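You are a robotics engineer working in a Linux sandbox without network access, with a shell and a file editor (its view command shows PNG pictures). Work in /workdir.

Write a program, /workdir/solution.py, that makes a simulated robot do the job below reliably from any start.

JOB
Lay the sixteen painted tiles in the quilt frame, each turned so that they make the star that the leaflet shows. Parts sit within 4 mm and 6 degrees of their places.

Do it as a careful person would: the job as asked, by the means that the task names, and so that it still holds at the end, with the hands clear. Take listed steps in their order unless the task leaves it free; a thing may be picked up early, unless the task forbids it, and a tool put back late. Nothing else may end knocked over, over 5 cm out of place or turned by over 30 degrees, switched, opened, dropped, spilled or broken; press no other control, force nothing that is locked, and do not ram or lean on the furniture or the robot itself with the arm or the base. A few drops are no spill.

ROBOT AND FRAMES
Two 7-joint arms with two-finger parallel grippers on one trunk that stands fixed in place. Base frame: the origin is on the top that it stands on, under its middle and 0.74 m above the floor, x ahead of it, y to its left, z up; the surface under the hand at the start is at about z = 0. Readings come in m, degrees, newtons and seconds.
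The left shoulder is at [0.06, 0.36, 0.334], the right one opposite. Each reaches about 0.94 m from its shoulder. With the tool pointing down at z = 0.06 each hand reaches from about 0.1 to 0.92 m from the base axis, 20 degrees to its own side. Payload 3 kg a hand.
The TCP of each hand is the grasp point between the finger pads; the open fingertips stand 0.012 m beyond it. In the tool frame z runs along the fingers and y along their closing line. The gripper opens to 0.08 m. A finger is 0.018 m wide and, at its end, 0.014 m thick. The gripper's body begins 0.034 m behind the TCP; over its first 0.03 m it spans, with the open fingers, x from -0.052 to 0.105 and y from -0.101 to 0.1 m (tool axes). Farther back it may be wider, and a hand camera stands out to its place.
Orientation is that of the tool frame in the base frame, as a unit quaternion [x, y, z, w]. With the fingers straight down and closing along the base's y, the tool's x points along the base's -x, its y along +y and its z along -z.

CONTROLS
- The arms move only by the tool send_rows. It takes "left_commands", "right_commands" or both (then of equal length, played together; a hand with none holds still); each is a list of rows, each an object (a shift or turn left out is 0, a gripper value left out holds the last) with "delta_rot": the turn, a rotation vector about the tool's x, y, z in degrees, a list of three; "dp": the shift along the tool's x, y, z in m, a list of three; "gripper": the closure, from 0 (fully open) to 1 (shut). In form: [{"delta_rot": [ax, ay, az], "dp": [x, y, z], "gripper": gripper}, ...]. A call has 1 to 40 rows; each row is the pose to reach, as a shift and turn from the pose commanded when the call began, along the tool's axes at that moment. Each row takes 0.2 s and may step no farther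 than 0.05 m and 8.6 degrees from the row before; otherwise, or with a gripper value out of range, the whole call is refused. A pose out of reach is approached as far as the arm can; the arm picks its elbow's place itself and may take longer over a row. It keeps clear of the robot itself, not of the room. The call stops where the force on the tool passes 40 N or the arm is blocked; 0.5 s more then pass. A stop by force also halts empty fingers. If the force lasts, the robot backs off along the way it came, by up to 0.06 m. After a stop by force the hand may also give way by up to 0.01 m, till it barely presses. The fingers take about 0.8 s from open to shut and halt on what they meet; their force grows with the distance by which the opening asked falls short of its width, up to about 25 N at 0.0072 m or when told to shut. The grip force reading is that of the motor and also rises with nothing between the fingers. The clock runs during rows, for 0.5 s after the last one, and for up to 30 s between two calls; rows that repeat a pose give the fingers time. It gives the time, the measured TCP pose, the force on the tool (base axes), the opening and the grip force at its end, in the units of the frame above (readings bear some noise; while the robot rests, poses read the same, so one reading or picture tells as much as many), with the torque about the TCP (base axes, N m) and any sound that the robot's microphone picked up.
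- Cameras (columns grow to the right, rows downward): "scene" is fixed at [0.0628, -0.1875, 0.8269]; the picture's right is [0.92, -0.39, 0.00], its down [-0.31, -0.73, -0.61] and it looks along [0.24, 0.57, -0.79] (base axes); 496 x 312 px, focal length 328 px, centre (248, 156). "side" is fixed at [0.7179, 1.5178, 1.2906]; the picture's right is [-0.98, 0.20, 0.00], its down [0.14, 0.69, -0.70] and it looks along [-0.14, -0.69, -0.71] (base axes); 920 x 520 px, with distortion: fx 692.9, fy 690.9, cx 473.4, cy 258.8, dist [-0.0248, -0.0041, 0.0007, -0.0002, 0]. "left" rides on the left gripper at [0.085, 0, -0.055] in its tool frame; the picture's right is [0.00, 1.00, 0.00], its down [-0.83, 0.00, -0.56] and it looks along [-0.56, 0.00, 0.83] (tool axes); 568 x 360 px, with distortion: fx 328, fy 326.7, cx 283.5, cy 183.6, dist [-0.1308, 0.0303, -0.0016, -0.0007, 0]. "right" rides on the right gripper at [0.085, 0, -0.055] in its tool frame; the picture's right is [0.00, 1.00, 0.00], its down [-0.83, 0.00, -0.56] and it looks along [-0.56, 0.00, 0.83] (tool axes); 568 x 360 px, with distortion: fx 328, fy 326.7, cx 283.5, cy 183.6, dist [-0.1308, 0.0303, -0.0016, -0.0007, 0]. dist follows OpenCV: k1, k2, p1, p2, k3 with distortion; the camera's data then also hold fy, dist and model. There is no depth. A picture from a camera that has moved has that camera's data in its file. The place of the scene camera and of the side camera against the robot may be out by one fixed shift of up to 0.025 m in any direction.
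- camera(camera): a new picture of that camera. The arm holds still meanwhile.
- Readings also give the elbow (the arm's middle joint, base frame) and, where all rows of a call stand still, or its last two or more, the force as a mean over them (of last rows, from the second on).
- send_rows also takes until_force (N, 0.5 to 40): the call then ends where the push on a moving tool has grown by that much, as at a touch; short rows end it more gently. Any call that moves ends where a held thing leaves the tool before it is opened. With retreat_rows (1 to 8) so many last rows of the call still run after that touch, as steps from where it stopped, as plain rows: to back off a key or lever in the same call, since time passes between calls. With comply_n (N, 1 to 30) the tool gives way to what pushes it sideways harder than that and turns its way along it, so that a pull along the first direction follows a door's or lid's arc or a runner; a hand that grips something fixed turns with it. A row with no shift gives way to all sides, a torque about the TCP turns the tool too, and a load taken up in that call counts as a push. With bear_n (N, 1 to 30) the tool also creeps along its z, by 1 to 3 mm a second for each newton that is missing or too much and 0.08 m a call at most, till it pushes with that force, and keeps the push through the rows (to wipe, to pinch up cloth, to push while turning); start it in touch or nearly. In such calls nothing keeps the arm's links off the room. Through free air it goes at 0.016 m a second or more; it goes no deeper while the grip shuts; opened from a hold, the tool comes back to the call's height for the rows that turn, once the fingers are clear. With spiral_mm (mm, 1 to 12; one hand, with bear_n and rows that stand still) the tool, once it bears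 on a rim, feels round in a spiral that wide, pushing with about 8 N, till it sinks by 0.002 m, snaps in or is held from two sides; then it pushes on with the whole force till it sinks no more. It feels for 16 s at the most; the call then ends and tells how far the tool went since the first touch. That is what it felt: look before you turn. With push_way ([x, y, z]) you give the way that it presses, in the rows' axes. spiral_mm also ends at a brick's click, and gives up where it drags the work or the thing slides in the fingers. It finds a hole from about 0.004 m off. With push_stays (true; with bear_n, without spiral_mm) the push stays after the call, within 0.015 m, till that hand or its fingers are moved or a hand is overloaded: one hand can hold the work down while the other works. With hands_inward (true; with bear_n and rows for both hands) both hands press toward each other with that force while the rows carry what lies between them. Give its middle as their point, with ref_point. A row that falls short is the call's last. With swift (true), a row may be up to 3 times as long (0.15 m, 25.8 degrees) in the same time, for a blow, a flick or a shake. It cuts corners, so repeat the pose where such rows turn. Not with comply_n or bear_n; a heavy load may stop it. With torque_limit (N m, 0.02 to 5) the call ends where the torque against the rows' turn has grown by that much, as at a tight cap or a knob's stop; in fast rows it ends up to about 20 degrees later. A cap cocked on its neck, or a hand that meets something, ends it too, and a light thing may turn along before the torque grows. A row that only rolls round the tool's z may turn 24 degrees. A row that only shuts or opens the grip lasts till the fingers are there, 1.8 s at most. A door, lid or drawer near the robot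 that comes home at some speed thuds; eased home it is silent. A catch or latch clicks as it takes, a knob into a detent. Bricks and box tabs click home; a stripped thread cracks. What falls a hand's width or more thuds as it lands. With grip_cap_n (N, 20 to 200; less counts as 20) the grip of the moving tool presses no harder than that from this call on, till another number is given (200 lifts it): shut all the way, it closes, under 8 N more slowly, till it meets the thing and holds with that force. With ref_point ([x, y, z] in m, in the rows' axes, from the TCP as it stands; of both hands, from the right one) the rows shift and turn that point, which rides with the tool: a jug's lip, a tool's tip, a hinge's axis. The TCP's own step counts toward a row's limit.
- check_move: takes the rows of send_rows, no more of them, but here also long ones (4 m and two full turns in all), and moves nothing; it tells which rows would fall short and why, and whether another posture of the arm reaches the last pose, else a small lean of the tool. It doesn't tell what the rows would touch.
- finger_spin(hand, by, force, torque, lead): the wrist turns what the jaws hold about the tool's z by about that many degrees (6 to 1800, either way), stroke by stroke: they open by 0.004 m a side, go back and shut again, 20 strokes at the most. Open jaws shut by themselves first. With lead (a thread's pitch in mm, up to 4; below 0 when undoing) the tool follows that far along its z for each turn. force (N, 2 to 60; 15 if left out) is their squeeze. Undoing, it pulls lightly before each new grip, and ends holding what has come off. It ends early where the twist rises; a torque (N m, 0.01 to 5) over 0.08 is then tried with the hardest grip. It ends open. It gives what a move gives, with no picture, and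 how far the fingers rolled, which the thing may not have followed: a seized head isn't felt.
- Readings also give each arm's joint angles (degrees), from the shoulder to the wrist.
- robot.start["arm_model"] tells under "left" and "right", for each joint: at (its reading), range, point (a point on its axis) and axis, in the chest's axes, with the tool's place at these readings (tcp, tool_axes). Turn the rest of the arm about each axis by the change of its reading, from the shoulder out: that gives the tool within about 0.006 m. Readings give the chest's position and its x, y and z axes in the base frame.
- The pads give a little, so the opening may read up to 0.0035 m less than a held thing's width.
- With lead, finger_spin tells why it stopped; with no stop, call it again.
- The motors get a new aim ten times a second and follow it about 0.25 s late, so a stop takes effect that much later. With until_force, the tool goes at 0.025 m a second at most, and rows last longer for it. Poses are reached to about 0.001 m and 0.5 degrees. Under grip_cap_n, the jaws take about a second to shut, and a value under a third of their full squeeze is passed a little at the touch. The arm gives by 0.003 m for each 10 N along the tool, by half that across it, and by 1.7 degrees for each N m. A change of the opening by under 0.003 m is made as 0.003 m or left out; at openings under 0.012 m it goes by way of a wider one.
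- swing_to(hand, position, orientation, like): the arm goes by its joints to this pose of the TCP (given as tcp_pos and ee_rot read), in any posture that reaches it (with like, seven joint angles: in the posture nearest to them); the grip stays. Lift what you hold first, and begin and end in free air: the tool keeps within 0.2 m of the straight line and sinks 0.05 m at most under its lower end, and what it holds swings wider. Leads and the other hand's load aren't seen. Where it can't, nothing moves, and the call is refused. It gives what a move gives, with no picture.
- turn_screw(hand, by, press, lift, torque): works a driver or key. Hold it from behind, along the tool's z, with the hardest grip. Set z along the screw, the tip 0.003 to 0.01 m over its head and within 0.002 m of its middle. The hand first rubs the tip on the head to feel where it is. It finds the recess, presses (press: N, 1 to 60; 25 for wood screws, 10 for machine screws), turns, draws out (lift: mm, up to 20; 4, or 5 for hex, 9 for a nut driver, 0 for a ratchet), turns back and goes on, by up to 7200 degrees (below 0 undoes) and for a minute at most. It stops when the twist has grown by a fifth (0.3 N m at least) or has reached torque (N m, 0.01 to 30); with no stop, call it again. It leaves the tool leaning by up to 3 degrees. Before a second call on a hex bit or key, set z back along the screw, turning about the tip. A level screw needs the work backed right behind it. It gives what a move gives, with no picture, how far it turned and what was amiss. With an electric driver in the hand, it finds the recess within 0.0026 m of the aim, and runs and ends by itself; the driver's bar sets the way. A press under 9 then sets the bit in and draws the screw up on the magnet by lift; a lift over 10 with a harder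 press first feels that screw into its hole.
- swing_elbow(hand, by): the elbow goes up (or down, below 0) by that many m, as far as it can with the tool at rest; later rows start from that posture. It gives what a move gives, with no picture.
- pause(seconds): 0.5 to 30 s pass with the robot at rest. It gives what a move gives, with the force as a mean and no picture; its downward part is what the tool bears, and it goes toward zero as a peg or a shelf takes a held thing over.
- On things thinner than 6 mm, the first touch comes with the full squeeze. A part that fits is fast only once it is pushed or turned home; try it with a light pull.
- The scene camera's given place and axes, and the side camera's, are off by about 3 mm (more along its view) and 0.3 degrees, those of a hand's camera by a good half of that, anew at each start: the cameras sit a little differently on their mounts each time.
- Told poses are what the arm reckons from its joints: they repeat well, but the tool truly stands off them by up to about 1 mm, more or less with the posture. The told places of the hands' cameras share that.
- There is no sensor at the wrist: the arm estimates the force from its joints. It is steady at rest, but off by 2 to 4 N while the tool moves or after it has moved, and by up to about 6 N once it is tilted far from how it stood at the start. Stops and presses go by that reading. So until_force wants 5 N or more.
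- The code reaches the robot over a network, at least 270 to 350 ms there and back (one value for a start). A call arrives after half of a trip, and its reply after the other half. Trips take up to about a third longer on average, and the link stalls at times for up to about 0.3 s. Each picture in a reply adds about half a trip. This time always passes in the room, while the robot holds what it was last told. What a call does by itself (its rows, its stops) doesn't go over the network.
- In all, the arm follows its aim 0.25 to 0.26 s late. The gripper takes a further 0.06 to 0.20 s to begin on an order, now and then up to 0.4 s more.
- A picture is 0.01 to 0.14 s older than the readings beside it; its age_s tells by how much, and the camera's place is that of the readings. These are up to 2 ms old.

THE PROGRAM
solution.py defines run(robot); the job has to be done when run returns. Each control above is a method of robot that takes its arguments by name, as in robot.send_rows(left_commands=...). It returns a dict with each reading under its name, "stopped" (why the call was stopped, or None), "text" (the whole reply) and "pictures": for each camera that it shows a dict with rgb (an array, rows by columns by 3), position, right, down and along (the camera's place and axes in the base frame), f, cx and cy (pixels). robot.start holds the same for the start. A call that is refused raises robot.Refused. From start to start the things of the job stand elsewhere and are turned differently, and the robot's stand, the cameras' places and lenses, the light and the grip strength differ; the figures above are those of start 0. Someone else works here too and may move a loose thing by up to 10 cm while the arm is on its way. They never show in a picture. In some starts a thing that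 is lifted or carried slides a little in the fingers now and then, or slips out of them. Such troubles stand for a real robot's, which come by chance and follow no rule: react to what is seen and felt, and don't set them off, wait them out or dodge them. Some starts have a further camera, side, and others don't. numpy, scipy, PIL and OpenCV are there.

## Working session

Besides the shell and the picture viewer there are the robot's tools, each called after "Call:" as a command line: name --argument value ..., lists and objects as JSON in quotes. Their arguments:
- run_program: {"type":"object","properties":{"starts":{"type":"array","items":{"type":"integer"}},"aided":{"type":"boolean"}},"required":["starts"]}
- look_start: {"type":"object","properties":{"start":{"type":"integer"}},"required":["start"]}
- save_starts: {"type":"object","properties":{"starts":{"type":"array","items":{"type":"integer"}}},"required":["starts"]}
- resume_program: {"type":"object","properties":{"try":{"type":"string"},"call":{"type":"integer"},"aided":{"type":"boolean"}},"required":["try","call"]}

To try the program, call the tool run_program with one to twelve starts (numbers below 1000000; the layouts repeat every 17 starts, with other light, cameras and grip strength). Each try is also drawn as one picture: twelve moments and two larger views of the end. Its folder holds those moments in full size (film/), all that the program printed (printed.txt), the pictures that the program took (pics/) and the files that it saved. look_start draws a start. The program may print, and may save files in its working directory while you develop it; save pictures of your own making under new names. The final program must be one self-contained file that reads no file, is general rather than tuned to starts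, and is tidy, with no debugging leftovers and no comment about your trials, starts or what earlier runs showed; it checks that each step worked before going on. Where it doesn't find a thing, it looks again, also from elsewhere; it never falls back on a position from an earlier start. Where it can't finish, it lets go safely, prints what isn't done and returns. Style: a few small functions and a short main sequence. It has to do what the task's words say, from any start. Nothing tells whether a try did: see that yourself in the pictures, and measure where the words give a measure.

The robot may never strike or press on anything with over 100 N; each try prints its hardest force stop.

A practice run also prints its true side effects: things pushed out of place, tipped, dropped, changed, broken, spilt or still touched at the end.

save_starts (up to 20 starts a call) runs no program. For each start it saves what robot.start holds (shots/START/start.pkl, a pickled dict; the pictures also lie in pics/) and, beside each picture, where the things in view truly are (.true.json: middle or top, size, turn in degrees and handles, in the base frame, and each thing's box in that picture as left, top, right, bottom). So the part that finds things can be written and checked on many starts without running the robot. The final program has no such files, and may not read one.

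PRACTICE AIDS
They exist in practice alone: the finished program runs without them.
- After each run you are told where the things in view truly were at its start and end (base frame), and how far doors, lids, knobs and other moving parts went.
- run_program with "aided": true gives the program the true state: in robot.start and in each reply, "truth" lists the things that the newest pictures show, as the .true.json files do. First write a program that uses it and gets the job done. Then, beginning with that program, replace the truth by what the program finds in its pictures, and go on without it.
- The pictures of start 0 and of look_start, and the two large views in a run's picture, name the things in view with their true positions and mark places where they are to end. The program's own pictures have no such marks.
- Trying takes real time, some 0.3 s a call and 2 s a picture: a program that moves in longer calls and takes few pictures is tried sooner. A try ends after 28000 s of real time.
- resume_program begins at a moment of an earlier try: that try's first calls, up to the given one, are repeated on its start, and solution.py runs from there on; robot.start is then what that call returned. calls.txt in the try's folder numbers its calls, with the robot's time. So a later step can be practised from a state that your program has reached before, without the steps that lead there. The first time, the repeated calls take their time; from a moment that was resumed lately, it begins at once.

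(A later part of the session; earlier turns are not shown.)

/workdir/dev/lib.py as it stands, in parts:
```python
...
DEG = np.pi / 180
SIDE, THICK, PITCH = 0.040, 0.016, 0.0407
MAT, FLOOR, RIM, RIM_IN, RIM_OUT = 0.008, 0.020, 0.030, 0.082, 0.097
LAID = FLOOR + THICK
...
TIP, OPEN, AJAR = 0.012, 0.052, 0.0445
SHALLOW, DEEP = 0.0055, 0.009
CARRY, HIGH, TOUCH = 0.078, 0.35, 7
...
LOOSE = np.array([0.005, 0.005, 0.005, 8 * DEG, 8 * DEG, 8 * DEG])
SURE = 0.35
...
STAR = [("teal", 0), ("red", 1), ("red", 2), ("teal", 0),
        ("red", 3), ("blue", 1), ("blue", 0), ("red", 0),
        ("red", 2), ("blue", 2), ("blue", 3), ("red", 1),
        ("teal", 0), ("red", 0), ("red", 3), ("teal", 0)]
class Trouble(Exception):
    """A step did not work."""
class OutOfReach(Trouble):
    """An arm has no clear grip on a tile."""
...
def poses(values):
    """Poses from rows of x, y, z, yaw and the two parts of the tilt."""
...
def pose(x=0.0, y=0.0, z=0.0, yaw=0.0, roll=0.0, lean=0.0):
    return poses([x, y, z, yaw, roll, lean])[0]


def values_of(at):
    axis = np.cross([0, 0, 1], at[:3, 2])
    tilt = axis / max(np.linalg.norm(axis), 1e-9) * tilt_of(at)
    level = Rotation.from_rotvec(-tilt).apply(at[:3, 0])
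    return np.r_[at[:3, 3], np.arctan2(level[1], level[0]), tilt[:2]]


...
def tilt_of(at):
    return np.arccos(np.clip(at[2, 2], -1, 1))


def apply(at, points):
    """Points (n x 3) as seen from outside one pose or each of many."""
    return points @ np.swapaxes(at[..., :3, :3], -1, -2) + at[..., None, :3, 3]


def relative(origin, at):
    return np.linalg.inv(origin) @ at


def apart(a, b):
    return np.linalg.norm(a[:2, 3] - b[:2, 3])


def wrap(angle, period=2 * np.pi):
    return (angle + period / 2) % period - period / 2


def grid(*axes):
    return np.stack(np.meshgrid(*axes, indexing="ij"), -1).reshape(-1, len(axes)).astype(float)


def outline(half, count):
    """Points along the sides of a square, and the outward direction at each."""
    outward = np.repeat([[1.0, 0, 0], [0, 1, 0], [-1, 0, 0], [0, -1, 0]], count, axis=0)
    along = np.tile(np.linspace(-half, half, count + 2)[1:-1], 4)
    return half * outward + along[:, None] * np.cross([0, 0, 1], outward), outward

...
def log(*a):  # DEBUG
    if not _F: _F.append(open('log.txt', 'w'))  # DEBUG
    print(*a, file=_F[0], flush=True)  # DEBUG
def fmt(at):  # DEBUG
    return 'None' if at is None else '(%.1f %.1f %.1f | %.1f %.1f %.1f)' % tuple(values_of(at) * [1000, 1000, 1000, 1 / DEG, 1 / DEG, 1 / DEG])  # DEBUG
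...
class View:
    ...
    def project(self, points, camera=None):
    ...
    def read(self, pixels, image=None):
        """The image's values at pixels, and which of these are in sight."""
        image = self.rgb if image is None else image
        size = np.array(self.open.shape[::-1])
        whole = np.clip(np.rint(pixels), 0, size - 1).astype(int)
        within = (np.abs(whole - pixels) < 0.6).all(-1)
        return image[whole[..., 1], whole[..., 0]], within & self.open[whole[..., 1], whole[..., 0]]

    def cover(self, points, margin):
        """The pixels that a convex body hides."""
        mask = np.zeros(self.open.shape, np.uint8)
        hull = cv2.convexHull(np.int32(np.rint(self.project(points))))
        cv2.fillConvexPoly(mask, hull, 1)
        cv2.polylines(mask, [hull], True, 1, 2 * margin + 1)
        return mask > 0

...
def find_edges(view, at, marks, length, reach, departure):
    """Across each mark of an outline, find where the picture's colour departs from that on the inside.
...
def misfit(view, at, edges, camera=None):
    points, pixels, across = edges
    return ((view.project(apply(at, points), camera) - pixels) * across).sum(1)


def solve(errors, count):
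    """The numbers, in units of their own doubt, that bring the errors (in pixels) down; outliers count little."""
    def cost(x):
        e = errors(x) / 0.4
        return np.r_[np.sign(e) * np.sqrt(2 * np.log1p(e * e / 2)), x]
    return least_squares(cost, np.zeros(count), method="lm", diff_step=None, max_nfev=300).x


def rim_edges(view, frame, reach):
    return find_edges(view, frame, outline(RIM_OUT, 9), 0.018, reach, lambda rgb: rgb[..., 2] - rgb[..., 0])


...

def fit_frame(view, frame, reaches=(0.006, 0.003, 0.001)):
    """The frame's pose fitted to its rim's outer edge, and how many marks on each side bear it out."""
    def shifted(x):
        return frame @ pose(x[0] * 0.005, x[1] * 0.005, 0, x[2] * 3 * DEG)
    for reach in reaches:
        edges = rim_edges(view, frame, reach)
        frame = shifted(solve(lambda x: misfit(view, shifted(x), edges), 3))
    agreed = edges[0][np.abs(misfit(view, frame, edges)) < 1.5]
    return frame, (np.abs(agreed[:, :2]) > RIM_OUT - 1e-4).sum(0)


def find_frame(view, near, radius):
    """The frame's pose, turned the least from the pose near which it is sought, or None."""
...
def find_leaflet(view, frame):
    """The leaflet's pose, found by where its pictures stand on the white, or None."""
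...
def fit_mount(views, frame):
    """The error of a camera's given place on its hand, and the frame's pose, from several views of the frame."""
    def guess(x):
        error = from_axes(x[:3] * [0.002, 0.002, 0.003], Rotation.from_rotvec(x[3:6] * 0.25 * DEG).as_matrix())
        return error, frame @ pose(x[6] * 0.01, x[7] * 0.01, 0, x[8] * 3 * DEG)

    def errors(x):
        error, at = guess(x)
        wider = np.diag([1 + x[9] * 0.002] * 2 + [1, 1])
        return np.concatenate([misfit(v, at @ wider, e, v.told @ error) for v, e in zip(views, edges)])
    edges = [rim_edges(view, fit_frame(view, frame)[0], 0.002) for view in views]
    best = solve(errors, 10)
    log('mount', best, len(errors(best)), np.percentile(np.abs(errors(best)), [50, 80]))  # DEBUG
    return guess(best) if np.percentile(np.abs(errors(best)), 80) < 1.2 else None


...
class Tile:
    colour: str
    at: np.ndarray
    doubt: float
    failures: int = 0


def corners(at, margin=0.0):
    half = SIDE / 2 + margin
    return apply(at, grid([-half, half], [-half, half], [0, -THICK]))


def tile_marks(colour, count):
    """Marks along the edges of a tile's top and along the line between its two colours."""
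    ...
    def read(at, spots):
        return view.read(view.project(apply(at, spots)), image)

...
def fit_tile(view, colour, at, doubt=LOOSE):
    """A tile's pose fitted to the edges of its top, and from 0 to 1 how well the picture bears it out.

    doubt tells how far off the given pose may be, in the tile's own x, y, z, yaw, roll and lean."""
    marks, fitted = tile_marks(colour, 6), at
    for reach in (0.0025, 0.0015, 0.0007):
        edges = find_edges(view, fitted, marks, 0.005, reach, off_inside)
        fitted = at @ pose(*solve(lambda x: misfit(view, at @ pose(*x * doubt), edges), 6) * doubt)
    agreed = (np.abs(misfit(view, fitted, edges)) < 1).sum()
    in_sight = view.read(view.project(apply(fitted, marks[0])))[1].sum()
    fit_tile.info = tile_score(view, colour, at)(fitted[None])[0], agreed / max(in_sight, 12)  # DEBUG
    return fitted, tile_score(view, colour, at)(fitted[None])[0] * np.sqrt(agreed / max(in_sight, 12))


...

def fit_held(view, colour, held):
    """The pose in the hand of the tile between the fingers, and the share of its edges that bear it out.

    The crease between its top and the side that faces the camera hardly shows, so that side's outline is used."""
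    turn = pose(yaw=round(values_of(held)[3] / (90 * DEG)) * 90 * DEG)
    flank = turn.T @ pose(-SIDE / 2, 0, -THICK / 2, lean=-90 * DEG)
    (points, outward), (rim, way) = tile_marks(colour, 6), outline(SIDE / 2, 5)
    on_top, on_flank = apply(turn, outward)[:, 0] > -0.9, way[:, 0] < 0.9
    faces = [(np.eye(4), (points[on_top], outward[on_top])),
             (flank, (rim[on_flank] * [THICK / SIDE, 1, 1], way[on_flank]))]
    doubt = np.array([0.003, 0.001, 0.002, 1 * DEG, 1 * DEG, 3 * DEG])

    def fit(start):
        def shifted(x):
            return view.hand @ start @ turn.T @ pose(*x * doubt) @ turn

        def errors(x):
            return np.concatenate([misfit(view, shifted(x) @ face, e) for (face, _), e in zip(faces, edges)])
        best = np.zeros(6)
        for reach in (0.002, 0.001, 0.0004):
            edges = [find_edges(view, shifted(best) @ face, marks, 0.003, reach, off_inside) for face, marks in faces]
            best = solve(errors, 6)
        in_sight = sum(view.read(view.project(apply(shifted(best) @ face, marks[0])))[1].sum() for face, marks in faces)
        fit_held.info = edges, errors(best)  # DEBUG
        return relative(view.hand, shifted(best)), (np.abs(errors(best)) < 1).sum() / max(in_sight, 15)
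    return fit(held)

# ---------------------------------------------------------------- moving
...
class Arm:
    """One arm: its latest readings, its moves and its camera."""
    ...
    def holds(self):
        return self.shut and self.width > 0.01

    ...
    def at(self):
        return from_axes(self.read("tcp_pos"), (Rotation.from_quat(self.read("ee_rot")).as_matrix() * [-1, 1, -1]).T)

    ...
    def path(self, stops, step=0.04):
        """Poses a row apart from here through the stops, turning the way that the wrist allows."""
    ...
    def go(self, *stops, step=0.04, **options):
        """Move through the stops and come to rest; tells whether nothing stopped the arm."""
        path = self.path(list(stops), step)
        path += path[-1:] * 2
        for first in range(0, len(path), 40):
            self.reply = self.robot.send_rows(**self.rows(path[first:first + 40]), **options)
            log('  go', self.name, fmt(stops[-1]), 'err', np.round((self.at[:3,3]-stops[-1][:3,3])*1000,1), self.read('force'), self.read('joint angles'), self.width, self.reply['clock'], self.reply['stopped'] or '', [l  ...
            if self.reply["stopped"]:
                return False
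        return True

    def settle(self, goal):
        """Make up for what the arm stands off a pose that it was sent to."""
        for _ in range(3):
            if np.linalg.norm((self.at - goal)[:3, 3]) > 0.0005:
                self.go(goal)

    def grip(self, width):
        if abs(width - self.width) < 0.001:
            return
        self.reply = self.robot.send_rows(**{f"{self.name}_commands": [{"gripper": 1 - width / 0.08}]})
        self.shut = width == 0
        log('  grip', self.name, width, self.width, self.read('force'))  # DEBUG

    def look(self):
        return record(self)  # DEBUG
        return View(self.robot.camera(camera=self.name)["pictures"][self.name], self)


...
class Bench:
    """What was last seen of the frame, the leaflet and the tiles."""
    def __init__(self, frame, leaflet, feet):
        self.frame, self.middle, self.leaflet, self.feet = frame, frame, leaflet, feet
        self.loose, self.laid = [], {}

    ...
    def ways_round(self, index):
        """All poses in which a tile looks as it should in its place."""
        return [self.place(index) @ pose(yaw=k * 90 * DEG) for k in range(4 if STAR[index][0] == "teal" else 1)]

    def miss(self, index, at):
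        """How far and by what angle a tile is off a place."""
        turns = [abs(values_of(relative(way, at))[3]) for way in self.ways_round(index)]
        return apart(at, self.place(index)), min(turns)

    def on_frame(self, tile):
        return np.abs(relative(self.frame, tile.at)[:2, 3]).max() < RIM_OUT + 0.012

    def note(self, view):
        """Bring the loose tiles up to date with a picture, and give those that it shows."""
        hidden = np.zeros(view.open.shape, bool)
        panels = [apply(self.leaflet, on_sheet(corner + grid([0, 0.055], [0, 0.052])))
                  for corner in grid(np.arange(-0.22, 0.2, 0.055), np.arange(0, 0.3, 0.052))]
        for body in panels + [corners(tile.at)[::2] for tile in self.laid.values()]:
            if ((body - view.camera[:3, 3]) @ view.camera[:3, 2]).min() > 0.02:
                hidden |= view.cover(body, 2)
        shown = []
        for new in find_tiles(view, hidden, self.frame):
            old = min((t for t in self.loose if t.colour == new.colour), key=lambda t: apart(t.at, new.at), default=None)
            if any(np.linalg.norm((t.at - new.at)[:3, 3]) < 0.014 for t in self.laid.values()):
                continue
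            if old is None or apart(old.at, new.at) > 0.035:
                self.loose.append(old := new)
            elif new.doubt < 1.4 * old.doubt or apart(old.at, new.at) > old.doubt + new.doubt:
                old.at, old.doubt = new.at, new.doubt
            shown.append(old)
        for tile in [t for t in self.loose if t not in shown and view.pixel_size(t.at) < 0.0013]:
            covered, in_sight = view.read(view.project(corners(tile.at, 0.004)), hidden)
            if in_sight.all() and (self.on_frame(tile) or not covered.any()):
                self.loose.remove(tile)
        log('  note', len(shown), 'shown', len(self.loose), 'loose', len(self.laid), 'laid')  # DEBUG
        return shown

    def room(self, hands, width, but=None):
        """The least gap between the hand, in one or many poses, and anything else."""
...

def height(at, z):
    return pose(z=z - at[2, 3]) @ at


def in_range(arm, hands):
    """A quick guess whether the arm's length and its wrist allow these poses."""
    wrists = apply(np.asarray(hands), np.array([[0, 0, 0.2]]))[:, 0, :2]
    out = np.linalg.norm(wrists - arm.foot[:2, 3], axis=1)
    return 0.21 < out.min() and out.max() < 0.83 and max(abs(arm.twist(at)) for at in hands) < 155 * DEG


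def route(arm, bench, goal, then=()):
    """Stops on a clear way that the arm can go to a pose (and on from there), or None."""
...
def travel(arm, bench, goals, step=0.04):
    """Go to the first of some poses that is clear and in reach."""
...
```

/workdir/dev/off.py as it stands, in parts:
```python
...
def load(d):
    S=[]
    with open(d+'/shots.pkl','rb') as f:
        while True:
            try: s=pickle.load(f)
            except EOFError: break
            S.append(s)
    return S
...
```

View /workdir/tmp/a.png

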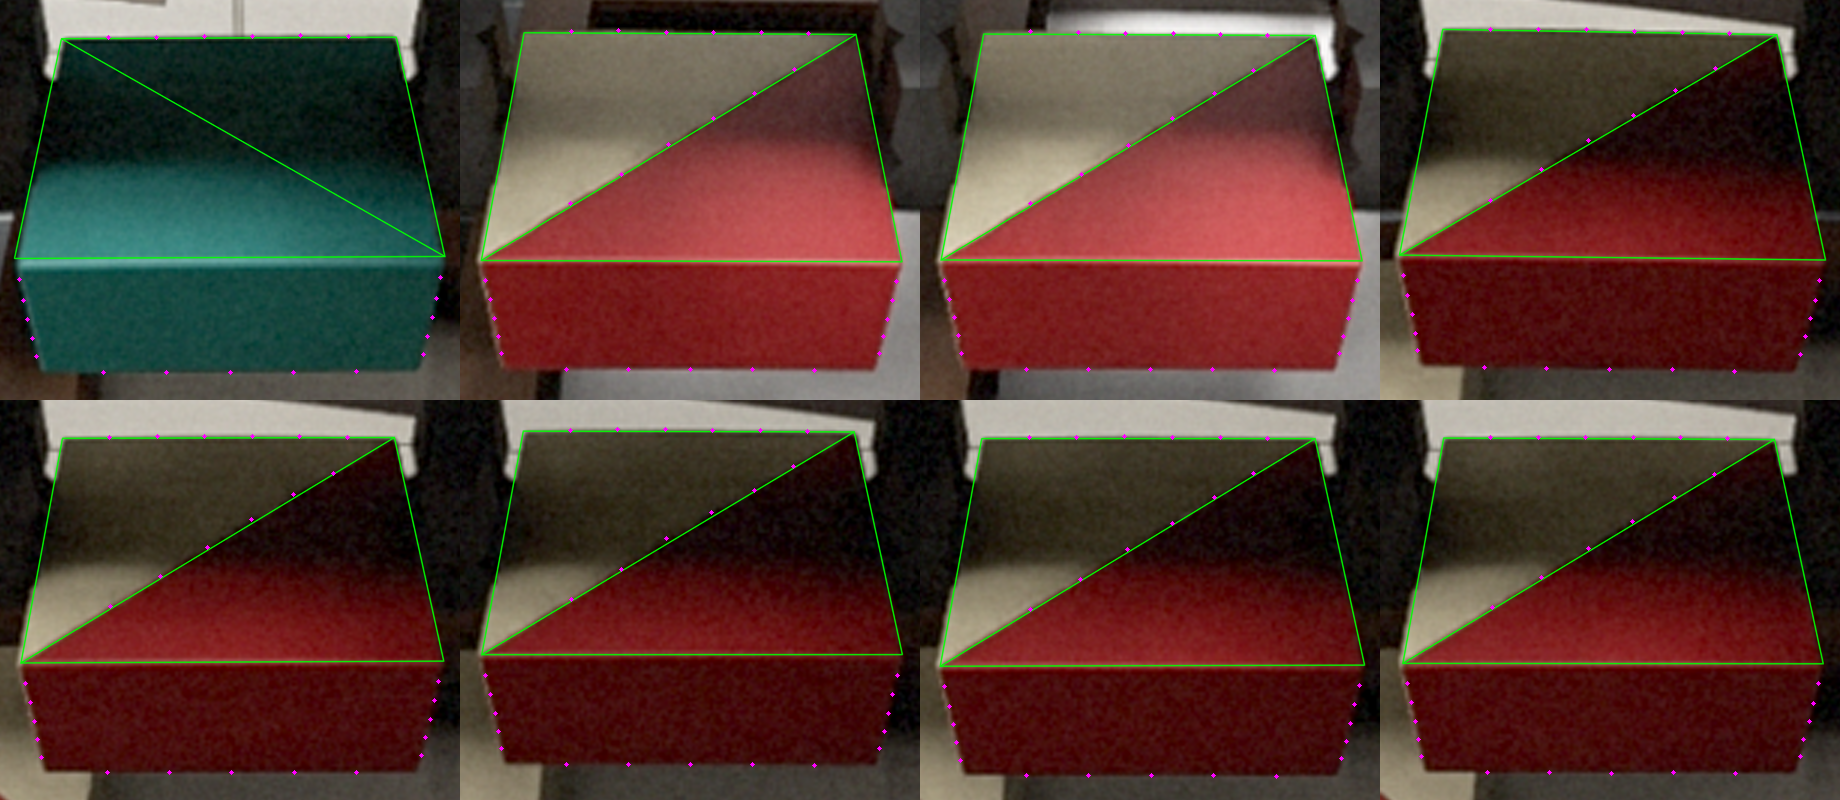

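```bash
cd /workdir; python3 - <<'E'
p='/workdir/src/c_tiles.py'; s=open(p).read()
a=s.index('def fit_held')
s=s[:a]+'''def fit_held(view, colour, held):
    """The pose in the hand of the tile between the fingers, and the share of its edges that bear it out.

    The crease between its top and the side that faces the camera hardly shows, so that side's outline is used."""
    turn = pose(yaw=round(values_of(held)[3] / (90 * DEG)) * 90 * DEG)
    flank = turn.T @ pose(-SIDE / 2, 0, -THICK / 2, lean=-90 * DEG)
    (points, outward), (rim, way) = tile_marks(colour, 6), outline(SIDE / 2, 5)
    on_top, on_flank = apply(turn, outward)[:, 0] > -0.9, way[:, 0] < 0.9
    faces = [(np.eye(4), (points[on_top], outward[on_top])),
             (flank, (rim[on_flank] * [THICK / SIDE, 1, 1], way[on_flank]))]

    def shifted(x):
        return view.hand @ held @ turn.T @ pose(*x * [0.0015, 0.0015, 0.0012, DEG, DEG, 0.7 * DEG]) @ turn

    def errors(x, edges):
        return np.concatenate([misfit(view, shifted(x) @ face, found) for (face, _), found in zip(faces, edges)])

    def fit(x):
        for reach in (0.0008, 0.0004):
            edges = [find_edges(view, shifted(x) @ face, marks, 0.003, reach, off_inside) for face, marks in faces]
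            x = solve(lambda x: errors(x, edges), x)
        return (np.abs(errors(x, edges)) < 0.8).sum(), x
    agreed, best = max(map(fit, grid([0, -1.2, 1.2, -2.4, 2.4], [0, -1, 1], [0], [0], [0], [0])),
                       key=lambda result: result[0] - 0.4 * result[1] @ result[1])
    in_sight = sum(view.read(view.project(apply(shifted(best) @ face, marks[0])))[1].sum() for face, marks in faces)
    return relative(view.hand, shifted(best)), agreed / max(in_sight, 15)
'''
s=s.replace("    failures: int = 0\n","")
s=s.replace("best = solve(errors, 10)","best = solve(errors, np.zeros(10))").replace("edges), 6) * doubt)","edges), np.zeros(6)) * doubt)")
open(p,'w').write(s)

p='/workdir/src/b_view.py'; s=open(p).read()
s=s.replace("def solve(errors, count):","def solve(errors, start):").replace('least_squares(cost, np.zeros(count), method="lm", diff_step=None, max_nfev=300)','least_squares(cost, start, method="lm", max_nfev=300)')
s=s.replace('''def fit_frame(view, frame, reaches=(0.006, 0.003, 0.001)):
    """The frame's pose fitted to its rim's outer edge, and how many marks on each side bear it out."""
    def shifted(x):
        return frame @ pose(x[0] * 0.005, x[1] * 0.005, 0, x[2] * 3 * DEG)
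    for reach in reaches:
        edges = rim_edges(view, frame, reach)
        frame = shifted(solve(lambda x: misfit(view, shifted(x), edges), 3))
    agreed = edges[0][np.abs(misfit(view, frame, edges)) < 1.5]
    return frame, (np.abs(agreed[:, :2]) > RIM_OUT - 1e-4).sum(0)
''','''def fit_frame(view, frame, reaches=(0.006, 0.003, 0.001), doubt=(0.005, 0.005, 0, 3 * DEG)):
    """The frame's pose fitted to its rim's outer edge, and how many marks bear out its x and its y."""
    x = np.zeros(4)
    for reach in reaches:
        edges = rim_edges(view, frame @ pose(*x * doubt), reach)
        x = solve(lambda x: misfit(view, frame @ pose(*x * doubt), edges), x)
    frame = frame @ pose(*x * doubt)
    agreed = edges[0][np.abs(misfit(view, frame, edges)) < 1.5]
    return frame, (np.abs(agreed[:, :2]) > RIM_OUT - 1e-4).sum(0)
''')
open(p,'w').write(s)

p='/workdir/src/a_geom.py'; s=open(p).read()
s=s.replace('''def wrap(angle''','''def angle_between(a, b):
    return Rotation.from_matrix(relative(a, b)[:3, :3]).magnitude()


def height(at, z):
    return pose(z=z - at[2, 3]) @ at


def levelled(at):
    return pose(*values_of(at)[:4])


def quarter_turns(at):
    return [at @ pose(yaw=k * 90 * DEG) for k in range(4)]


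def wrap(angle''')
open(p,'w').write(s)

p='/workdir/src/d_arm.py'; s=open(p).read()
s=s.replace("return self.shut and self.width > 0.01","return self.shut and abs(self.width - SIDE) < 0.004")
a=s.index('    def settle'); b=s.index('    def grip')
s=s[:a]+'''    def creep(self, *stops):
        """Move slowly through the stops, ending at a light touch; gives the height that is left to go."""
        self.go(*stops, step=0.004, until_force=TOUCH)
        return self.at[2, 3] - stops[-1][2, 3]

'''+s[b:]
s=s.replace('''            if self.reply["stopped"]:
                return False
        return True
''','''            if self.reply["stopped"]:
                return False
        return np.linalg.norm((self.at - stops[-1])[:3, 3]) < 0.008
''')
open(p,'w').write(s)

p='/workdir/src/e_bench.py'; s=open(p).read()
s=s.replace('''def height(at, z):
    return pose(z=z - at[2, 3]) @ at


''','')
s=s.replace("self.loose, self.laid = [], {}","self.loose, self.laid, self.tried = [], {}, []")
s=s.replace('''        return [self.place(index) @ pose(yaw=k * 90 * DEG) for k in range(4 if STAR[index][0] == "teal" else 1)]''','''        return quarter_turns(self.place(index))[:4 if STAR[index][0] == "teal" else 1]''')
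s=s.replace('''    def note(self, view):''','''    def tries(self, at, angle=np.pi):
        """How often a hand has already gone for something with about this pose."""
        return sum(apart(at, other) < 0.025 and angle_between(at, other) <= angle for other in self.tried)

    def space(self, at, but=None):
        """The gap, seen from above, between a tile in each of many poses and the nearest other tile."""
        points = apply(at, np.vstack([outline(SIDE / 2, 5)[0], corners(pose())[::2]]))
        gaps = [np.abs(apply(np.linalg.inv(levelled(t.at)), points)[..., :2]).max(-1).min(-1) - SIDE / 2
                for t in self.loose + list(self.laid.values()) if t is not but]
        return np.min(gaps + [np.ones(len(at))], axis=0)

    def note(self, view):''')
open(p,'w').write(s)
E
cat > src/f_job.py <<'E'


# ---------------------------------------------------------------- looking round

def resting_pose(arm):
    return arm.foot @ pose(yaw=(75 if arm.name == "left" else 20) * DEG) @ pose(0.38, 0, HIGH)


def find_bench(left, right):
    """Raise both hands over everything and look for the frame and the leaflet."""
    for arm in (left, right):
        arm.go(height(arm.at, HIGH))
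    right.go(resting_pose(right))
    for bearing, lean in product((-5, 25, -35, 55), (0, 20, -15)):
        lookout = left.foot @ pose(yaw=bearing * DEG)
        left.go(lookout @ pose(0.33, 0, HIGH, lean=lean * DEG))
        frame = find_frame(left.look(), lookout @ pose(0.48), 0.26)
        if frame is None:
            continue
        for facing in sorted(quarter_turns(frame), key=lambda at: abs(left.twist(at)))[:3]:
            left.go(height(facing, HIGH) @ pose(lean=-12 * DEG))
            leaflet = find_leaflet(left.look(), facing)
            if leaflet is not None:
                return Bench(facing, leaflet, [left.foot, right.foot, pose()])
    raise Trouble("the frame or the leaflet was not found")


def views_from(arm, bench, lookouts):
    """Pictures from those of some poses that the arm can get to."""
    for lookout in lookouts:
        try:
            travel(arm, bench, [lookout])
        except Trouble:
            continue
        yield arm.look()


def calibrate(arm, bench):
    """Find how the camera truly sits on the hand by looking at the frame from several sides."""
    if arm.name == "left":
        plan = [(-90, -0.02, 0.17, 0), (-90, 0.03, 0.09, 0), (90, 0.03, 0.09, 0), (90, -0.02, 0.17, 0),
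                (0, 0.02, 0.13, 22), (0, 0.03, 0.08, 0), (0, -0.04, 0.16, 0)]
    else:
        plan = [(90, -0.13, 0.2, 0), (55, -0.11, 0.14, 0), (120, -0.1, 0.14, 0), (90, -0.2, 0.12, -10)]
    for _ in range(3):
        lookouts = [bench.frame @ pose(yaw=yaw * DEG) @ pose(x, 0, z, lean=lean * DEG) for yaw, x, z, lean in plan]
        views = list(views_from(arm, bench, lookouts))
        frame = find_frame(views[-1], bench.frame, 0.12) if len(views) > 1 else None
        if frame is not None:
            bench.frame, fit = frame, fit_mount(views, frame)
            if fit is not None:
                (arm.mount_error, bench.frame), arm.calibrated = fit, True
                return


def survey(arm, bench, wide=False):
    """Look all round the frame until sixteen tiles are known; wide, also from farther out."""
    lookouts = [bench.middle @ pose(0, 0, 0.25, yaw * DEG) for yaw in (-140, -90, 75, 105)]
    lookouts += [arm.foot @ pose(yaw=bearing * DEG) @ pose(out, 0, 0.3, yaw * DEG) for bearing, out, yaw in
                 [(50, 0.4, -150), (10, 0.42, -180), (-40, 0.4, -130), (-55, 0.42, 0), (-10, 0.4, -30),
                  (10, 0.55, 0), (35, 0.5, 0), (65, 0.35, 0)]]
    arm.grip(0.08)
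    for view in views_from(arm, bench, lookouts[::-1] if wide else lookouts):
        bench.note(view)
        known = [t.colour for t in bench.loose + list(bench.laid.values()) if t.doubt < 0.02]
        if not wide and sorted(known) == sorted(colour for colour, _ in STAR):
            break
    for t in bench.loose: log('   ', t.colour, fmt(t.at), round(t.doubt, 4))  # DEBUG


def look_down(arm, bench):
    """Rise and see what lies below the hand."""
    arm.go(height(arm.at, max(CARRY, arm.at[2, 3])), step=0.02)
    arm.grip(0.08)
    above = height(arm.at, 0.22)
    for view in islice(views_from(arm, bench, [levelled(above), above, height(above, 0.14)]), 1):
        bench.note(view)


def view_frame(arm, bench):
    """Find where the frame is now, and give a picture of all of it."""
    for back, up in [(0.04, 0.16), (0.06, 0.28), (0.04, 0.16), (0.02, 0.2), (0.04, 0.17)]:
        travel(arm, bench, [bench.frame @ pose(yaw=yaw * DEG) @ pose(-back, 0, up) for yaw in (0, -90, 90)])
        view = arm.look()
        frame = find_frame(view, bench.frame, 0.14)
        if frame is not None:
            moved, bench.frame = apart(frame, bench.frame), frame
            log(' frame', fmt(frame))  # DEBUG
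            if moved < 0.015 and up <= 0.2:
                return view
    raise Trouble("the frame is not to be seen")


def inspect(arm, bench):
    """Look at the frame: where it is, which places are rightly filled and what else lies about."""
    view = view_frame(arm, bench)
    bench.laid = {}
    for index, (colour, _) in enumerate(STAR):
        place = bench.place(index)
        free, sure = fit_tile(view, colour, place)
        if sure > SURE:
            flat = fit_tile(view, colour, height(levelled(free), LAID), LOOSE * [1, 1, 0, 1, 0, 0])[0]
            off, turn = bench.miss(index, flat)
            log('   cell', index, '%.2f' % sure, fmt(relative(bench.frame @ pose(*relative(bench.frame, place)[:3, 3]), flat @ pose(yaw=-STAR[index][1] * 90 * DEG))), 'tilt %.1f dz %.1f' % (tilt_of(free) / DEG, (free[2, 3] - LAID) * 1000))  # DEBUG
            if off < 0.003 and turn < 4 * DEG and tilt_of(free) < 4 * DEG and abs(free[2, 3] - LAID) < 0.005:
                bench.laid[index] = Tile(colour, flat, 0.001)
    bench.loose = [tile for tile in bench.loose if not bench.on_frame(tile)]
    bench.note(view)


# ---------------------------------------------------------------- handling tiles

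def laying_poses(arm, bench, index, held):
    """The hand's poses that put a tile, held so, in its place, the easiest first."""
    hands = [way @ np.linalg.inv(held) for way in bench.ways_round(index)]
    return sorted((at for at in hands if in_range(arm, [at]) and tilt_of(at) < 25 * DEG
                   and bench.room(pose(z=0.0095) @ at, AJAR) > 0.001), key=lambda at: abs(arm.twist(at)))


def grips(arm, bench, tile, index):
    """Clear ways to take a tile as (cost, hand's pose, opening), the best first.

    To be laid, it is taken by its very top, so that the fingers stay above its neighbours."""
    found, others = [], copy(bench)
    others.loose = [t for t in bench.loose if t is not tile]
    for side, lean, upright in product(quarter_turns(tile.at), (0, 12, -12, 22, -22, 32, -32, 40), (0, 0.6)):
        roll = -upright * np.arcsin(side[2, 1])
        slant = pose(roll=roll) @ pose(lean=lean * DEG) @ pose(z=TIP)
        hand = side @ pose(z=-SHALLOW) @ slant
        if upright and abs(roll) < 4 * DEG or not in_range(arm, [hand]):
            continue
        direct = index is not None and arm.name == "left" and not lean and not upright and \
            laying_poses(arm, others, index, relative(hand, tile.at))
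        depths = [np.clip(tile.at[2, 3] - MAT - 0.002, SHALLOW, DEEP)] * (not direct) + [SHALLOW, SHALLOW - 0.0012]
        for depth, opening in product(depths, (OPEN, AJAR + 0.002)):
            hand = side @ pose(z=-depth) @ slant
            gap = others.room([hand @ pose(z=up) for up in (0, 0.01, 0.03, 0.05)], opening)
            if gap > 0.0007:
                twist = max(abs(arm.twist(at)) for at in [hand] + (direct or [])[:1]) / (100 * DEG)
                there = apart(arm.at, hover(hand)) < 0.03 and angle_between(arm.at, hand) < 8 * DEG
                cost = (twist ** 4 + 3 * (not direct) + abs(lean) / 8 + 5 * upright + (opening < OPEN)
                        + (gap < 0.003) + (depth < SHALLOW) + 2 * bench.tries(hand, 10 * DEG) - there)
                found.append((cost, hand, opening))
                break
    return sorted(found, key=lambda grip: grip[0])


def hover(hand):
    return pose(z=0.02) @ hand @ pose(z=0.035)


def plan_grip(arm, bench, tile, index):
    """The best grip on a tile that the arm can get to, as (way, hand's pose, opening)."""
    for _, hand, opening in grips(arm, bench, tile, index)[:20]:
        way = route(arm, bench, hover(hand), [hand @ pose(z=0.015), hand])
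        if way:
            return way, hand, opening
    raise OutOfReach(f"the {arm.name} hand cannot get at a {tile.colour} tile")


def approach(arm, bench, tile, index):
    """Hover over a tile until a close look bears out where it lies; gives the hand's pose and opening for it."""
    for looks in range(5):
        way, hand, opening = plan_grip(arm, bench, tile, index)
        if looks and tile.doubt < 0.005 and apart(arm.at, hover(hand)) < 0.015 and angle_between(arm.at, hand) < 10 * DEG:
            return hand, opening
        if looks > 1:
            bench.tried.append(hand)
        arm.grip(OPEN)
        if not arm.go(*way):
            raise Trouble("the arm was stopped on its way to a tile")
        if tile not in bench.note(arm.look()):
            bench.loose = [t for t in bench.loose if t is not tile]
            bench.tried.append(hand)
            raise Trouble(f"a {tile.colour} tile is no longer where it was")
        log(' tile', tile.colour, fmt(tile.at), round(tile.doubt, 4))  # DEBUG
    raise Trouble("a tile could not be made out")


def take(arm, bench, tile, index):
    """Close the fingers on a tile and give its pose in the hand."""
    hand, opening = approach(arm, bench, tile, index)
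    arm.grip(opening)
    arm.go(hand @ pose(z=0.02))
    if arm.creep(hand) < 0.002:
        arm.grip(0)
        if arm.holds:
            bench.loose.remove(tile)
            bench.tried = [at for at in bench.tried if apart(at, hand) > 0.025]
            return relative(arm.at, tile.at)
        arm.grip(min(0.08, max(opening, arm.width + 0.008)))
    bench.tried.append(hand)
    arm.go(arm.at @ pose(z=0.015), hover(hand))
    raise Trouble("the fingers did not get hold of a tile")


def in_hand(arm, view, colour, held):
    """The pose in the hand of the tile that the fingers hold."""
    seen, sure = fit_held(view, colour, held)
    log(' held', fmt(seen), 'was', fmt(held), '%.2f' % sure)  # DEBUG
    if not arm.holds or sure < (0.5 if np.linalg.norm((seen - held)[::2, 3]) < 0.0025 else 0.8):
        raise Trouble("a tile has slid in the fingers")
    view.open &= ~view.cover(corners(view.hand @ seen), 4)
    return seen


def line_up(arm, bench, index, held):
    """Bring the held tile over its place; gives the hand's pose that lays it, from one picture of tile and frame."""
    for _ in range(3):
        travel(arm, bench, [height(at, CARRY) for at in laying_poses(arm, bench, index, held)], 0.03)
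        view = arm.look()
        held = in_hand(arm, view, STAR[index][0], held)
        frame, support = fit_frame(view, bench.frame, (0.003, 0.001), (0.001, 0.001, 0.0004, 0.2 * DEG))
        log(' frame low', fmt(relative(bench.frame, frame)), support)  # DEBUG
        hands = laying_poses(arm, bench, index, held)
        if hands and support.sum() >= 4 and apart(frame, bench.frame) < 0.003:
            return frame @ relative(bench.frame, min(hands, key=lambda at: angle_between(arm.at, at)))
        inspect(arm, bench)
    raise Trouble("a tile could not be lined up with its place")


def lay(arm, bench, index, held):
    """Lower the held tile a little off its neighbours, slide it into line above the rim, sink it and let go."""
    hand = line_up(arm, bench, index, held)
    shifts = poses(grid(*[np.arange(-0.006, 0.0061, 0.0005)] * 2, [0], [0], [0], [0]))
    merit = np.minimum(bench.space(shifts @ bench.place(index)), 0.0035) - 0.1 * np.linalg.norm(shifts[:, :2, 3], axis=1)
    aside = shifts[merit.argmax()] @ hand
    low = next((z for z in np.arange(0.001, 0.01, 0.0005) if bench.room(pose(z=z) @ hand, AJAR) > 0.001), 0.01)
    level = max(low, RIM - FLOOR + 0.002)
    if not arm.go(pose(z=THICK + 0.008) @ aside, step=0.015):
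        raise Trouble("the arm was stopped over the frame")
    if arm.creep(pose(z=level) @ aside) > 0.002 or not arm.holds:
        raise Trouble("a tile did not go down beside its neighbours")
    for _ in range(3):
        if apart(arm.at, hand) > 0.0006:
            arm.creep(pose(z=level) @ hand)
    if not arm.holds or arm.creep(pose(z=low) @ hand) + low > level:
        raise Trouble("a tile did not go down into the frame")
    log(' release', index, 'low %.1f' % (low * 1000), fmt(relative(bench.frame, arm.at @ np.linalg.inv(hand) @ bench.place(index)) @ np.linalg.inv(pose(*relative(bench.frame, bench.place(index))[:3, 3], 0) @ pose(yaw=STAR[index][1] * 90 * DEG))), np.round((arm.at - hand)[:3, 3] @ bench.frame[:3, :3] * 1000, 1))  # DEBUG
    arm.grip(AJAR)
    arm.go(height(arm.at, CARRY), step=0.02)


def free_spots(arm, bench):
    """Free spots on the mat beside the frame that the left hand reaches well, the best first."""
    spots = bench.middle @ poses(grid(np.arange(-0.06, 0.07, 0.02), np.arange(-0.32, 0.33, 0.02),
                                      [MAT + THICK - RIM], [0], [0], [0]))
    space = np.minimum(bench.space(spots), np.abs(relative(bench.frame, spots)[:, :2, 3]).max(1) - RIM_OUT - SIDE / 2)
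    merits = [min(gap, 0.045) - 0.05 * apart(spot, arm.at) for spot, gap in zip(spots, space)]
    return [spots[k] for k in np.argsort(merits)[::-1] if space[k] > 0.015 and 0.31 < apart(spots[k], bench.feet[0]) < 0.7]


def set_down(arm, bench, colour, held):
    """Put the held tile flat on a free spot, or failing that on whatever is below it."""
    arm.go(height(arm.at, max(CARRY, arm.at[2, 3])), step=0.02)
    yaw = values_of(arm.at @ held)[3]
    hands = (pose(*spot[:3, 3], yaw + turn * DEG) @ np.linalg.inv(held)
             for spot, turn in product(free_spots(arm, bench), (0, 45, -45, 90, -90, 135, -135, 180)))
    ways = (route(arm, bench, height(hand, CARRY), [hand]) for hand in hands if bench.room(hand, OPEN) > 0.003)
    way = next(filter(None, ways), [arm.at])
    arm.go(*way, step=0.03)
    if not arm.holds:
        raise Trouble("a tile slipped out of the fingers")
    arm.creep(pose(z=MAT + THICK - (arm.at @ held)[2, 3]) @ arm.at)
    bench.loose.append(Tile(colour, arm.at @ held, 0.01))
    arm.grip(OPEN)
    arm.go(arm.at @ pose(z=0.015), hover(arm.at))


def bring(arm, bench, tile, index):
    """Take a tile to its place, or, where the grip that it allows will not do for that, to a better spot."""
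    held = take(arm, bench, tile, index)
    try:
        if not arm.go(pose(z=0.005) @ arm.at @ pose(z=0.008), height(arm.at, max(CARRY, arm.at[2, 3] + 0.025)), step=0.02):
            raise Trouble("a tile did not come up")
        if arm.name == "left" and index is not None and tilt_of(held) < 4 * DEG and laying_poses(arm, bench, index, held):
            lay(arm, bench, index, held)
    finally:
        if arm.holds:
            set_down(arm, bench, tile.colour, held)


def hand_across(left, right, bench, tile):
    """Let the right arm fetch a tile that lies too near the left arm's foot."""
    travel(left, bench, [resting_pose(left)])
    try:
        if not right.calibrated:
            calibrate(right, bench)
        bring(right, bench, tile, None)
    except Trouble:
        look_down(right, bench)
        raise
    finally:
        travel(right, bench, [resting_pose(right)])


def slide(arm, bench, tile, goal):
    """Press lightly on a tile with the shut fingers and draw it to another pose."""
    log('SLIDE', tile.colour, fmt(tile.at), fmt(goal))  # DEBUG
    bench.tried.append(tile.at)
    arm.grip(0)
    hands = sorted(quarter_turns(levelled(tile.at) @ pose(z=TIP + 0.016)), key=lambda at: abs(arm.twist(at)))
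    hand = travel(arm, bench, hands) @ pose(z=-0.016)
    arm.creep(pose(z=-0.004) @ hand)
    sunk = min(arm.at[2, 3], goal[2, 3] + TIP - 0.001)
    arm.go(height(goal @ relative(levelled(tile.at), hand), sunk), step=0.002, until_force=2 * TOUCH)
    arm.go(height(arm.at, CARRY), step=0.02)


def fill(left, right, bench, index):
    """Do the next thing towards filling a place."""
    colour = STAR[index][0]
    for tile in bench.loose:
        off, turn = bench.miss(index, tile.at)
        if tile.colour == colour and off < 0.01 and turn < 20 * DEG and bench.tries(tile.at) % 4 < 3:
            return slide(left, bench, tile, min(bench.ways_round(index), key=lambda at: angle_between(at, tile.at)))
    tiles = [t for t in bench.loose if bench.on_frame(t)] or [t for t in bench.loose if t.colour == colour]
    if not tiles:
        return survey(left, bench)
    tile = min(tiles, key=lambda t: 2 * bench.tries(t.at) + 5 * apart(t.at, bench.frame) + 50 * t.doubt
               + 40 * max(0, 0.3 - apart(t.at, left.foot)) + min([grip[0] for grip in grips(left, bench, t, index)] + [12]))
    log('PLACE', index, tile.colour, fmt(tile.at), 'r %.3f' % apart(tile.at, left.foot))  # DEBUG
    try:
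        bring(left, bench, tile, index if tile.colour == colour else None)
    except OutOfReach:
        bench.tried.append(tile.at)
        log('ACROSS')  # DEBUG
        hand_across(left, right, bench, tile)


def run(robot):
    left, right = Arm(robot, "left"), Arm(robot, "right")
    bench = find_bench(left, right)
    calibrate(left, bench)
    survey(left, bench)
    for _ in range(36):
        try:
            inspect(left, bench)
            missing = [index for index in range(len(STAR)) if index not in bench.laid]
            if not missing:
                break
            fill(left, right, bench, missing[0])
        except Trouble as trouble:
            log('TROUBLE', trouble)  # DEBUG
            look_down(left, bench)
    travel(left, bench, [resting_pose(left)])
    print(f"{len(bench.laid)} of {len(STAR)} tiles are laid.")
E
sh dev/mk.sh; cp dev/lib.py solution.py; python3 -m pyflakes dev/lib.py 2>&1 | head; cat > tmp/h.py <<'E'
import sys; sys.path.insert(0,'dev')
from off import *
import re
d='runs/006_start0'; S=load(d); L=open(d+'/log.txt').read().split('\n'); I=[]
for n,l in enumerate(L):
    if l.startswith('PLACE'): colour=l.split()[2]
    m=re.match(r'  look (\d+) lay',l)
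    if m and int(m[1]) in (19,20,23,24,28,64,67,114):
        k=int(m[1]); yaw=float(L[n+1].split('was')[1].split('|')[1].split()[0]); v=view(S[k]); t=time.time()
        h,s=fit_held(v,colour,pose(0,0,-.0065,round(yaw/90)*90*DEG)); print(k,colour,fmt(h),'%.2f'%s,L[n+1].split('was')[1],time.time()-t)
        v.open &= ~v.cover(corners(v.hand @ h), 4); F=pose(.4401,.3366,.03,-44.75*DEG)
        f,su=fit_frame(v,F,(0.003, 0.001), (0.001, 0.001, 0.0004, 0.2 * DEG)); print('     ',fmt(relative(F,f)),su)
E
python3 tmp/h.py
```

```text
python3.13: No module named pyflakes
19 teal (-0.1 -1.2 -6.2 | 90.2 0.0 1.7) 1.00  (0.3 -0.5 -6.8 | 90.3 -0.1 0.0) 0.52 0.38321471214294434
      (0.2 0.0 0.0 | -0.0 0.0 0.0) [4 4]
20 teal (0.5 -1.3 -6.7 | 90.1 0.1 0.7) 0.76  (-7.6 -1.4 -8.0 | 89.8 -0.5 -18.6) 0.39 0.489621639251709
      (-0.1 0.6 0.0 | -0.1 0.0 0.0) [2 4]
23 red (1.2 -1.4 -7.0 | -179.8 0.6 -0.1) 1.00  (-0.1 -0.3 -5.9 | 179.7 0.2 0.1) 0.45 0.4607839584350586
      (-0.1 0.9 0.5 | 0.0 0.0 0.0) [ 6 11]
24 red (1.2 -1.4 -7.0 | -179.7 0.7 0.2) 1.00  (1.7 -0.9 -7.7 | 179.4 0.4 -1.3) 0.41 0.49794483184814453
      (-0.2 1.0 0.6 | 0.0 0.0 0.0) [5 5]
28 red (0.5 -1.5 -6.2 | -179.6 1.5 0.5) 1.00  (-0.3 -0.3 -6.9 | -180.0 0.1 0.1) 0.25 0.5073995590209961
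      (0.2 -0.2 0.4 | 0.0 0.0 0.0) [2 7]
64 red (0.8 -1.4 -7.1 | -179.4 0.4 0.7) 1.00  (0.2 -0.3 -6.9 | -179.9 -0.2 0.1) 0.21 0.5060279369354248
      (0.6 -0.3 0.7 | -0.1 0.0 0.0) [2 7]
67 red (1.7 -1.4 -6.9 | -179.4 0.7 0.4) 0.96  (0.6 0.3 -6.3 | -180.0 -0.1 0.2) 0.33 0.49452972412109375
      (0.6 -0.5 0.6 | -0.0 0.0 0.0) [2 6]
114 red (0.5 -1.3 -8.2 | -179.3 0.8 0.5) 1.00  (-0.0 0.0 -6.2 | 179.8 -0.0 -0.1) 0.30 0.5608038902282715
      (0.8 -0.8 0.7 | -0.1 0.0 0.0) [2 7]
```

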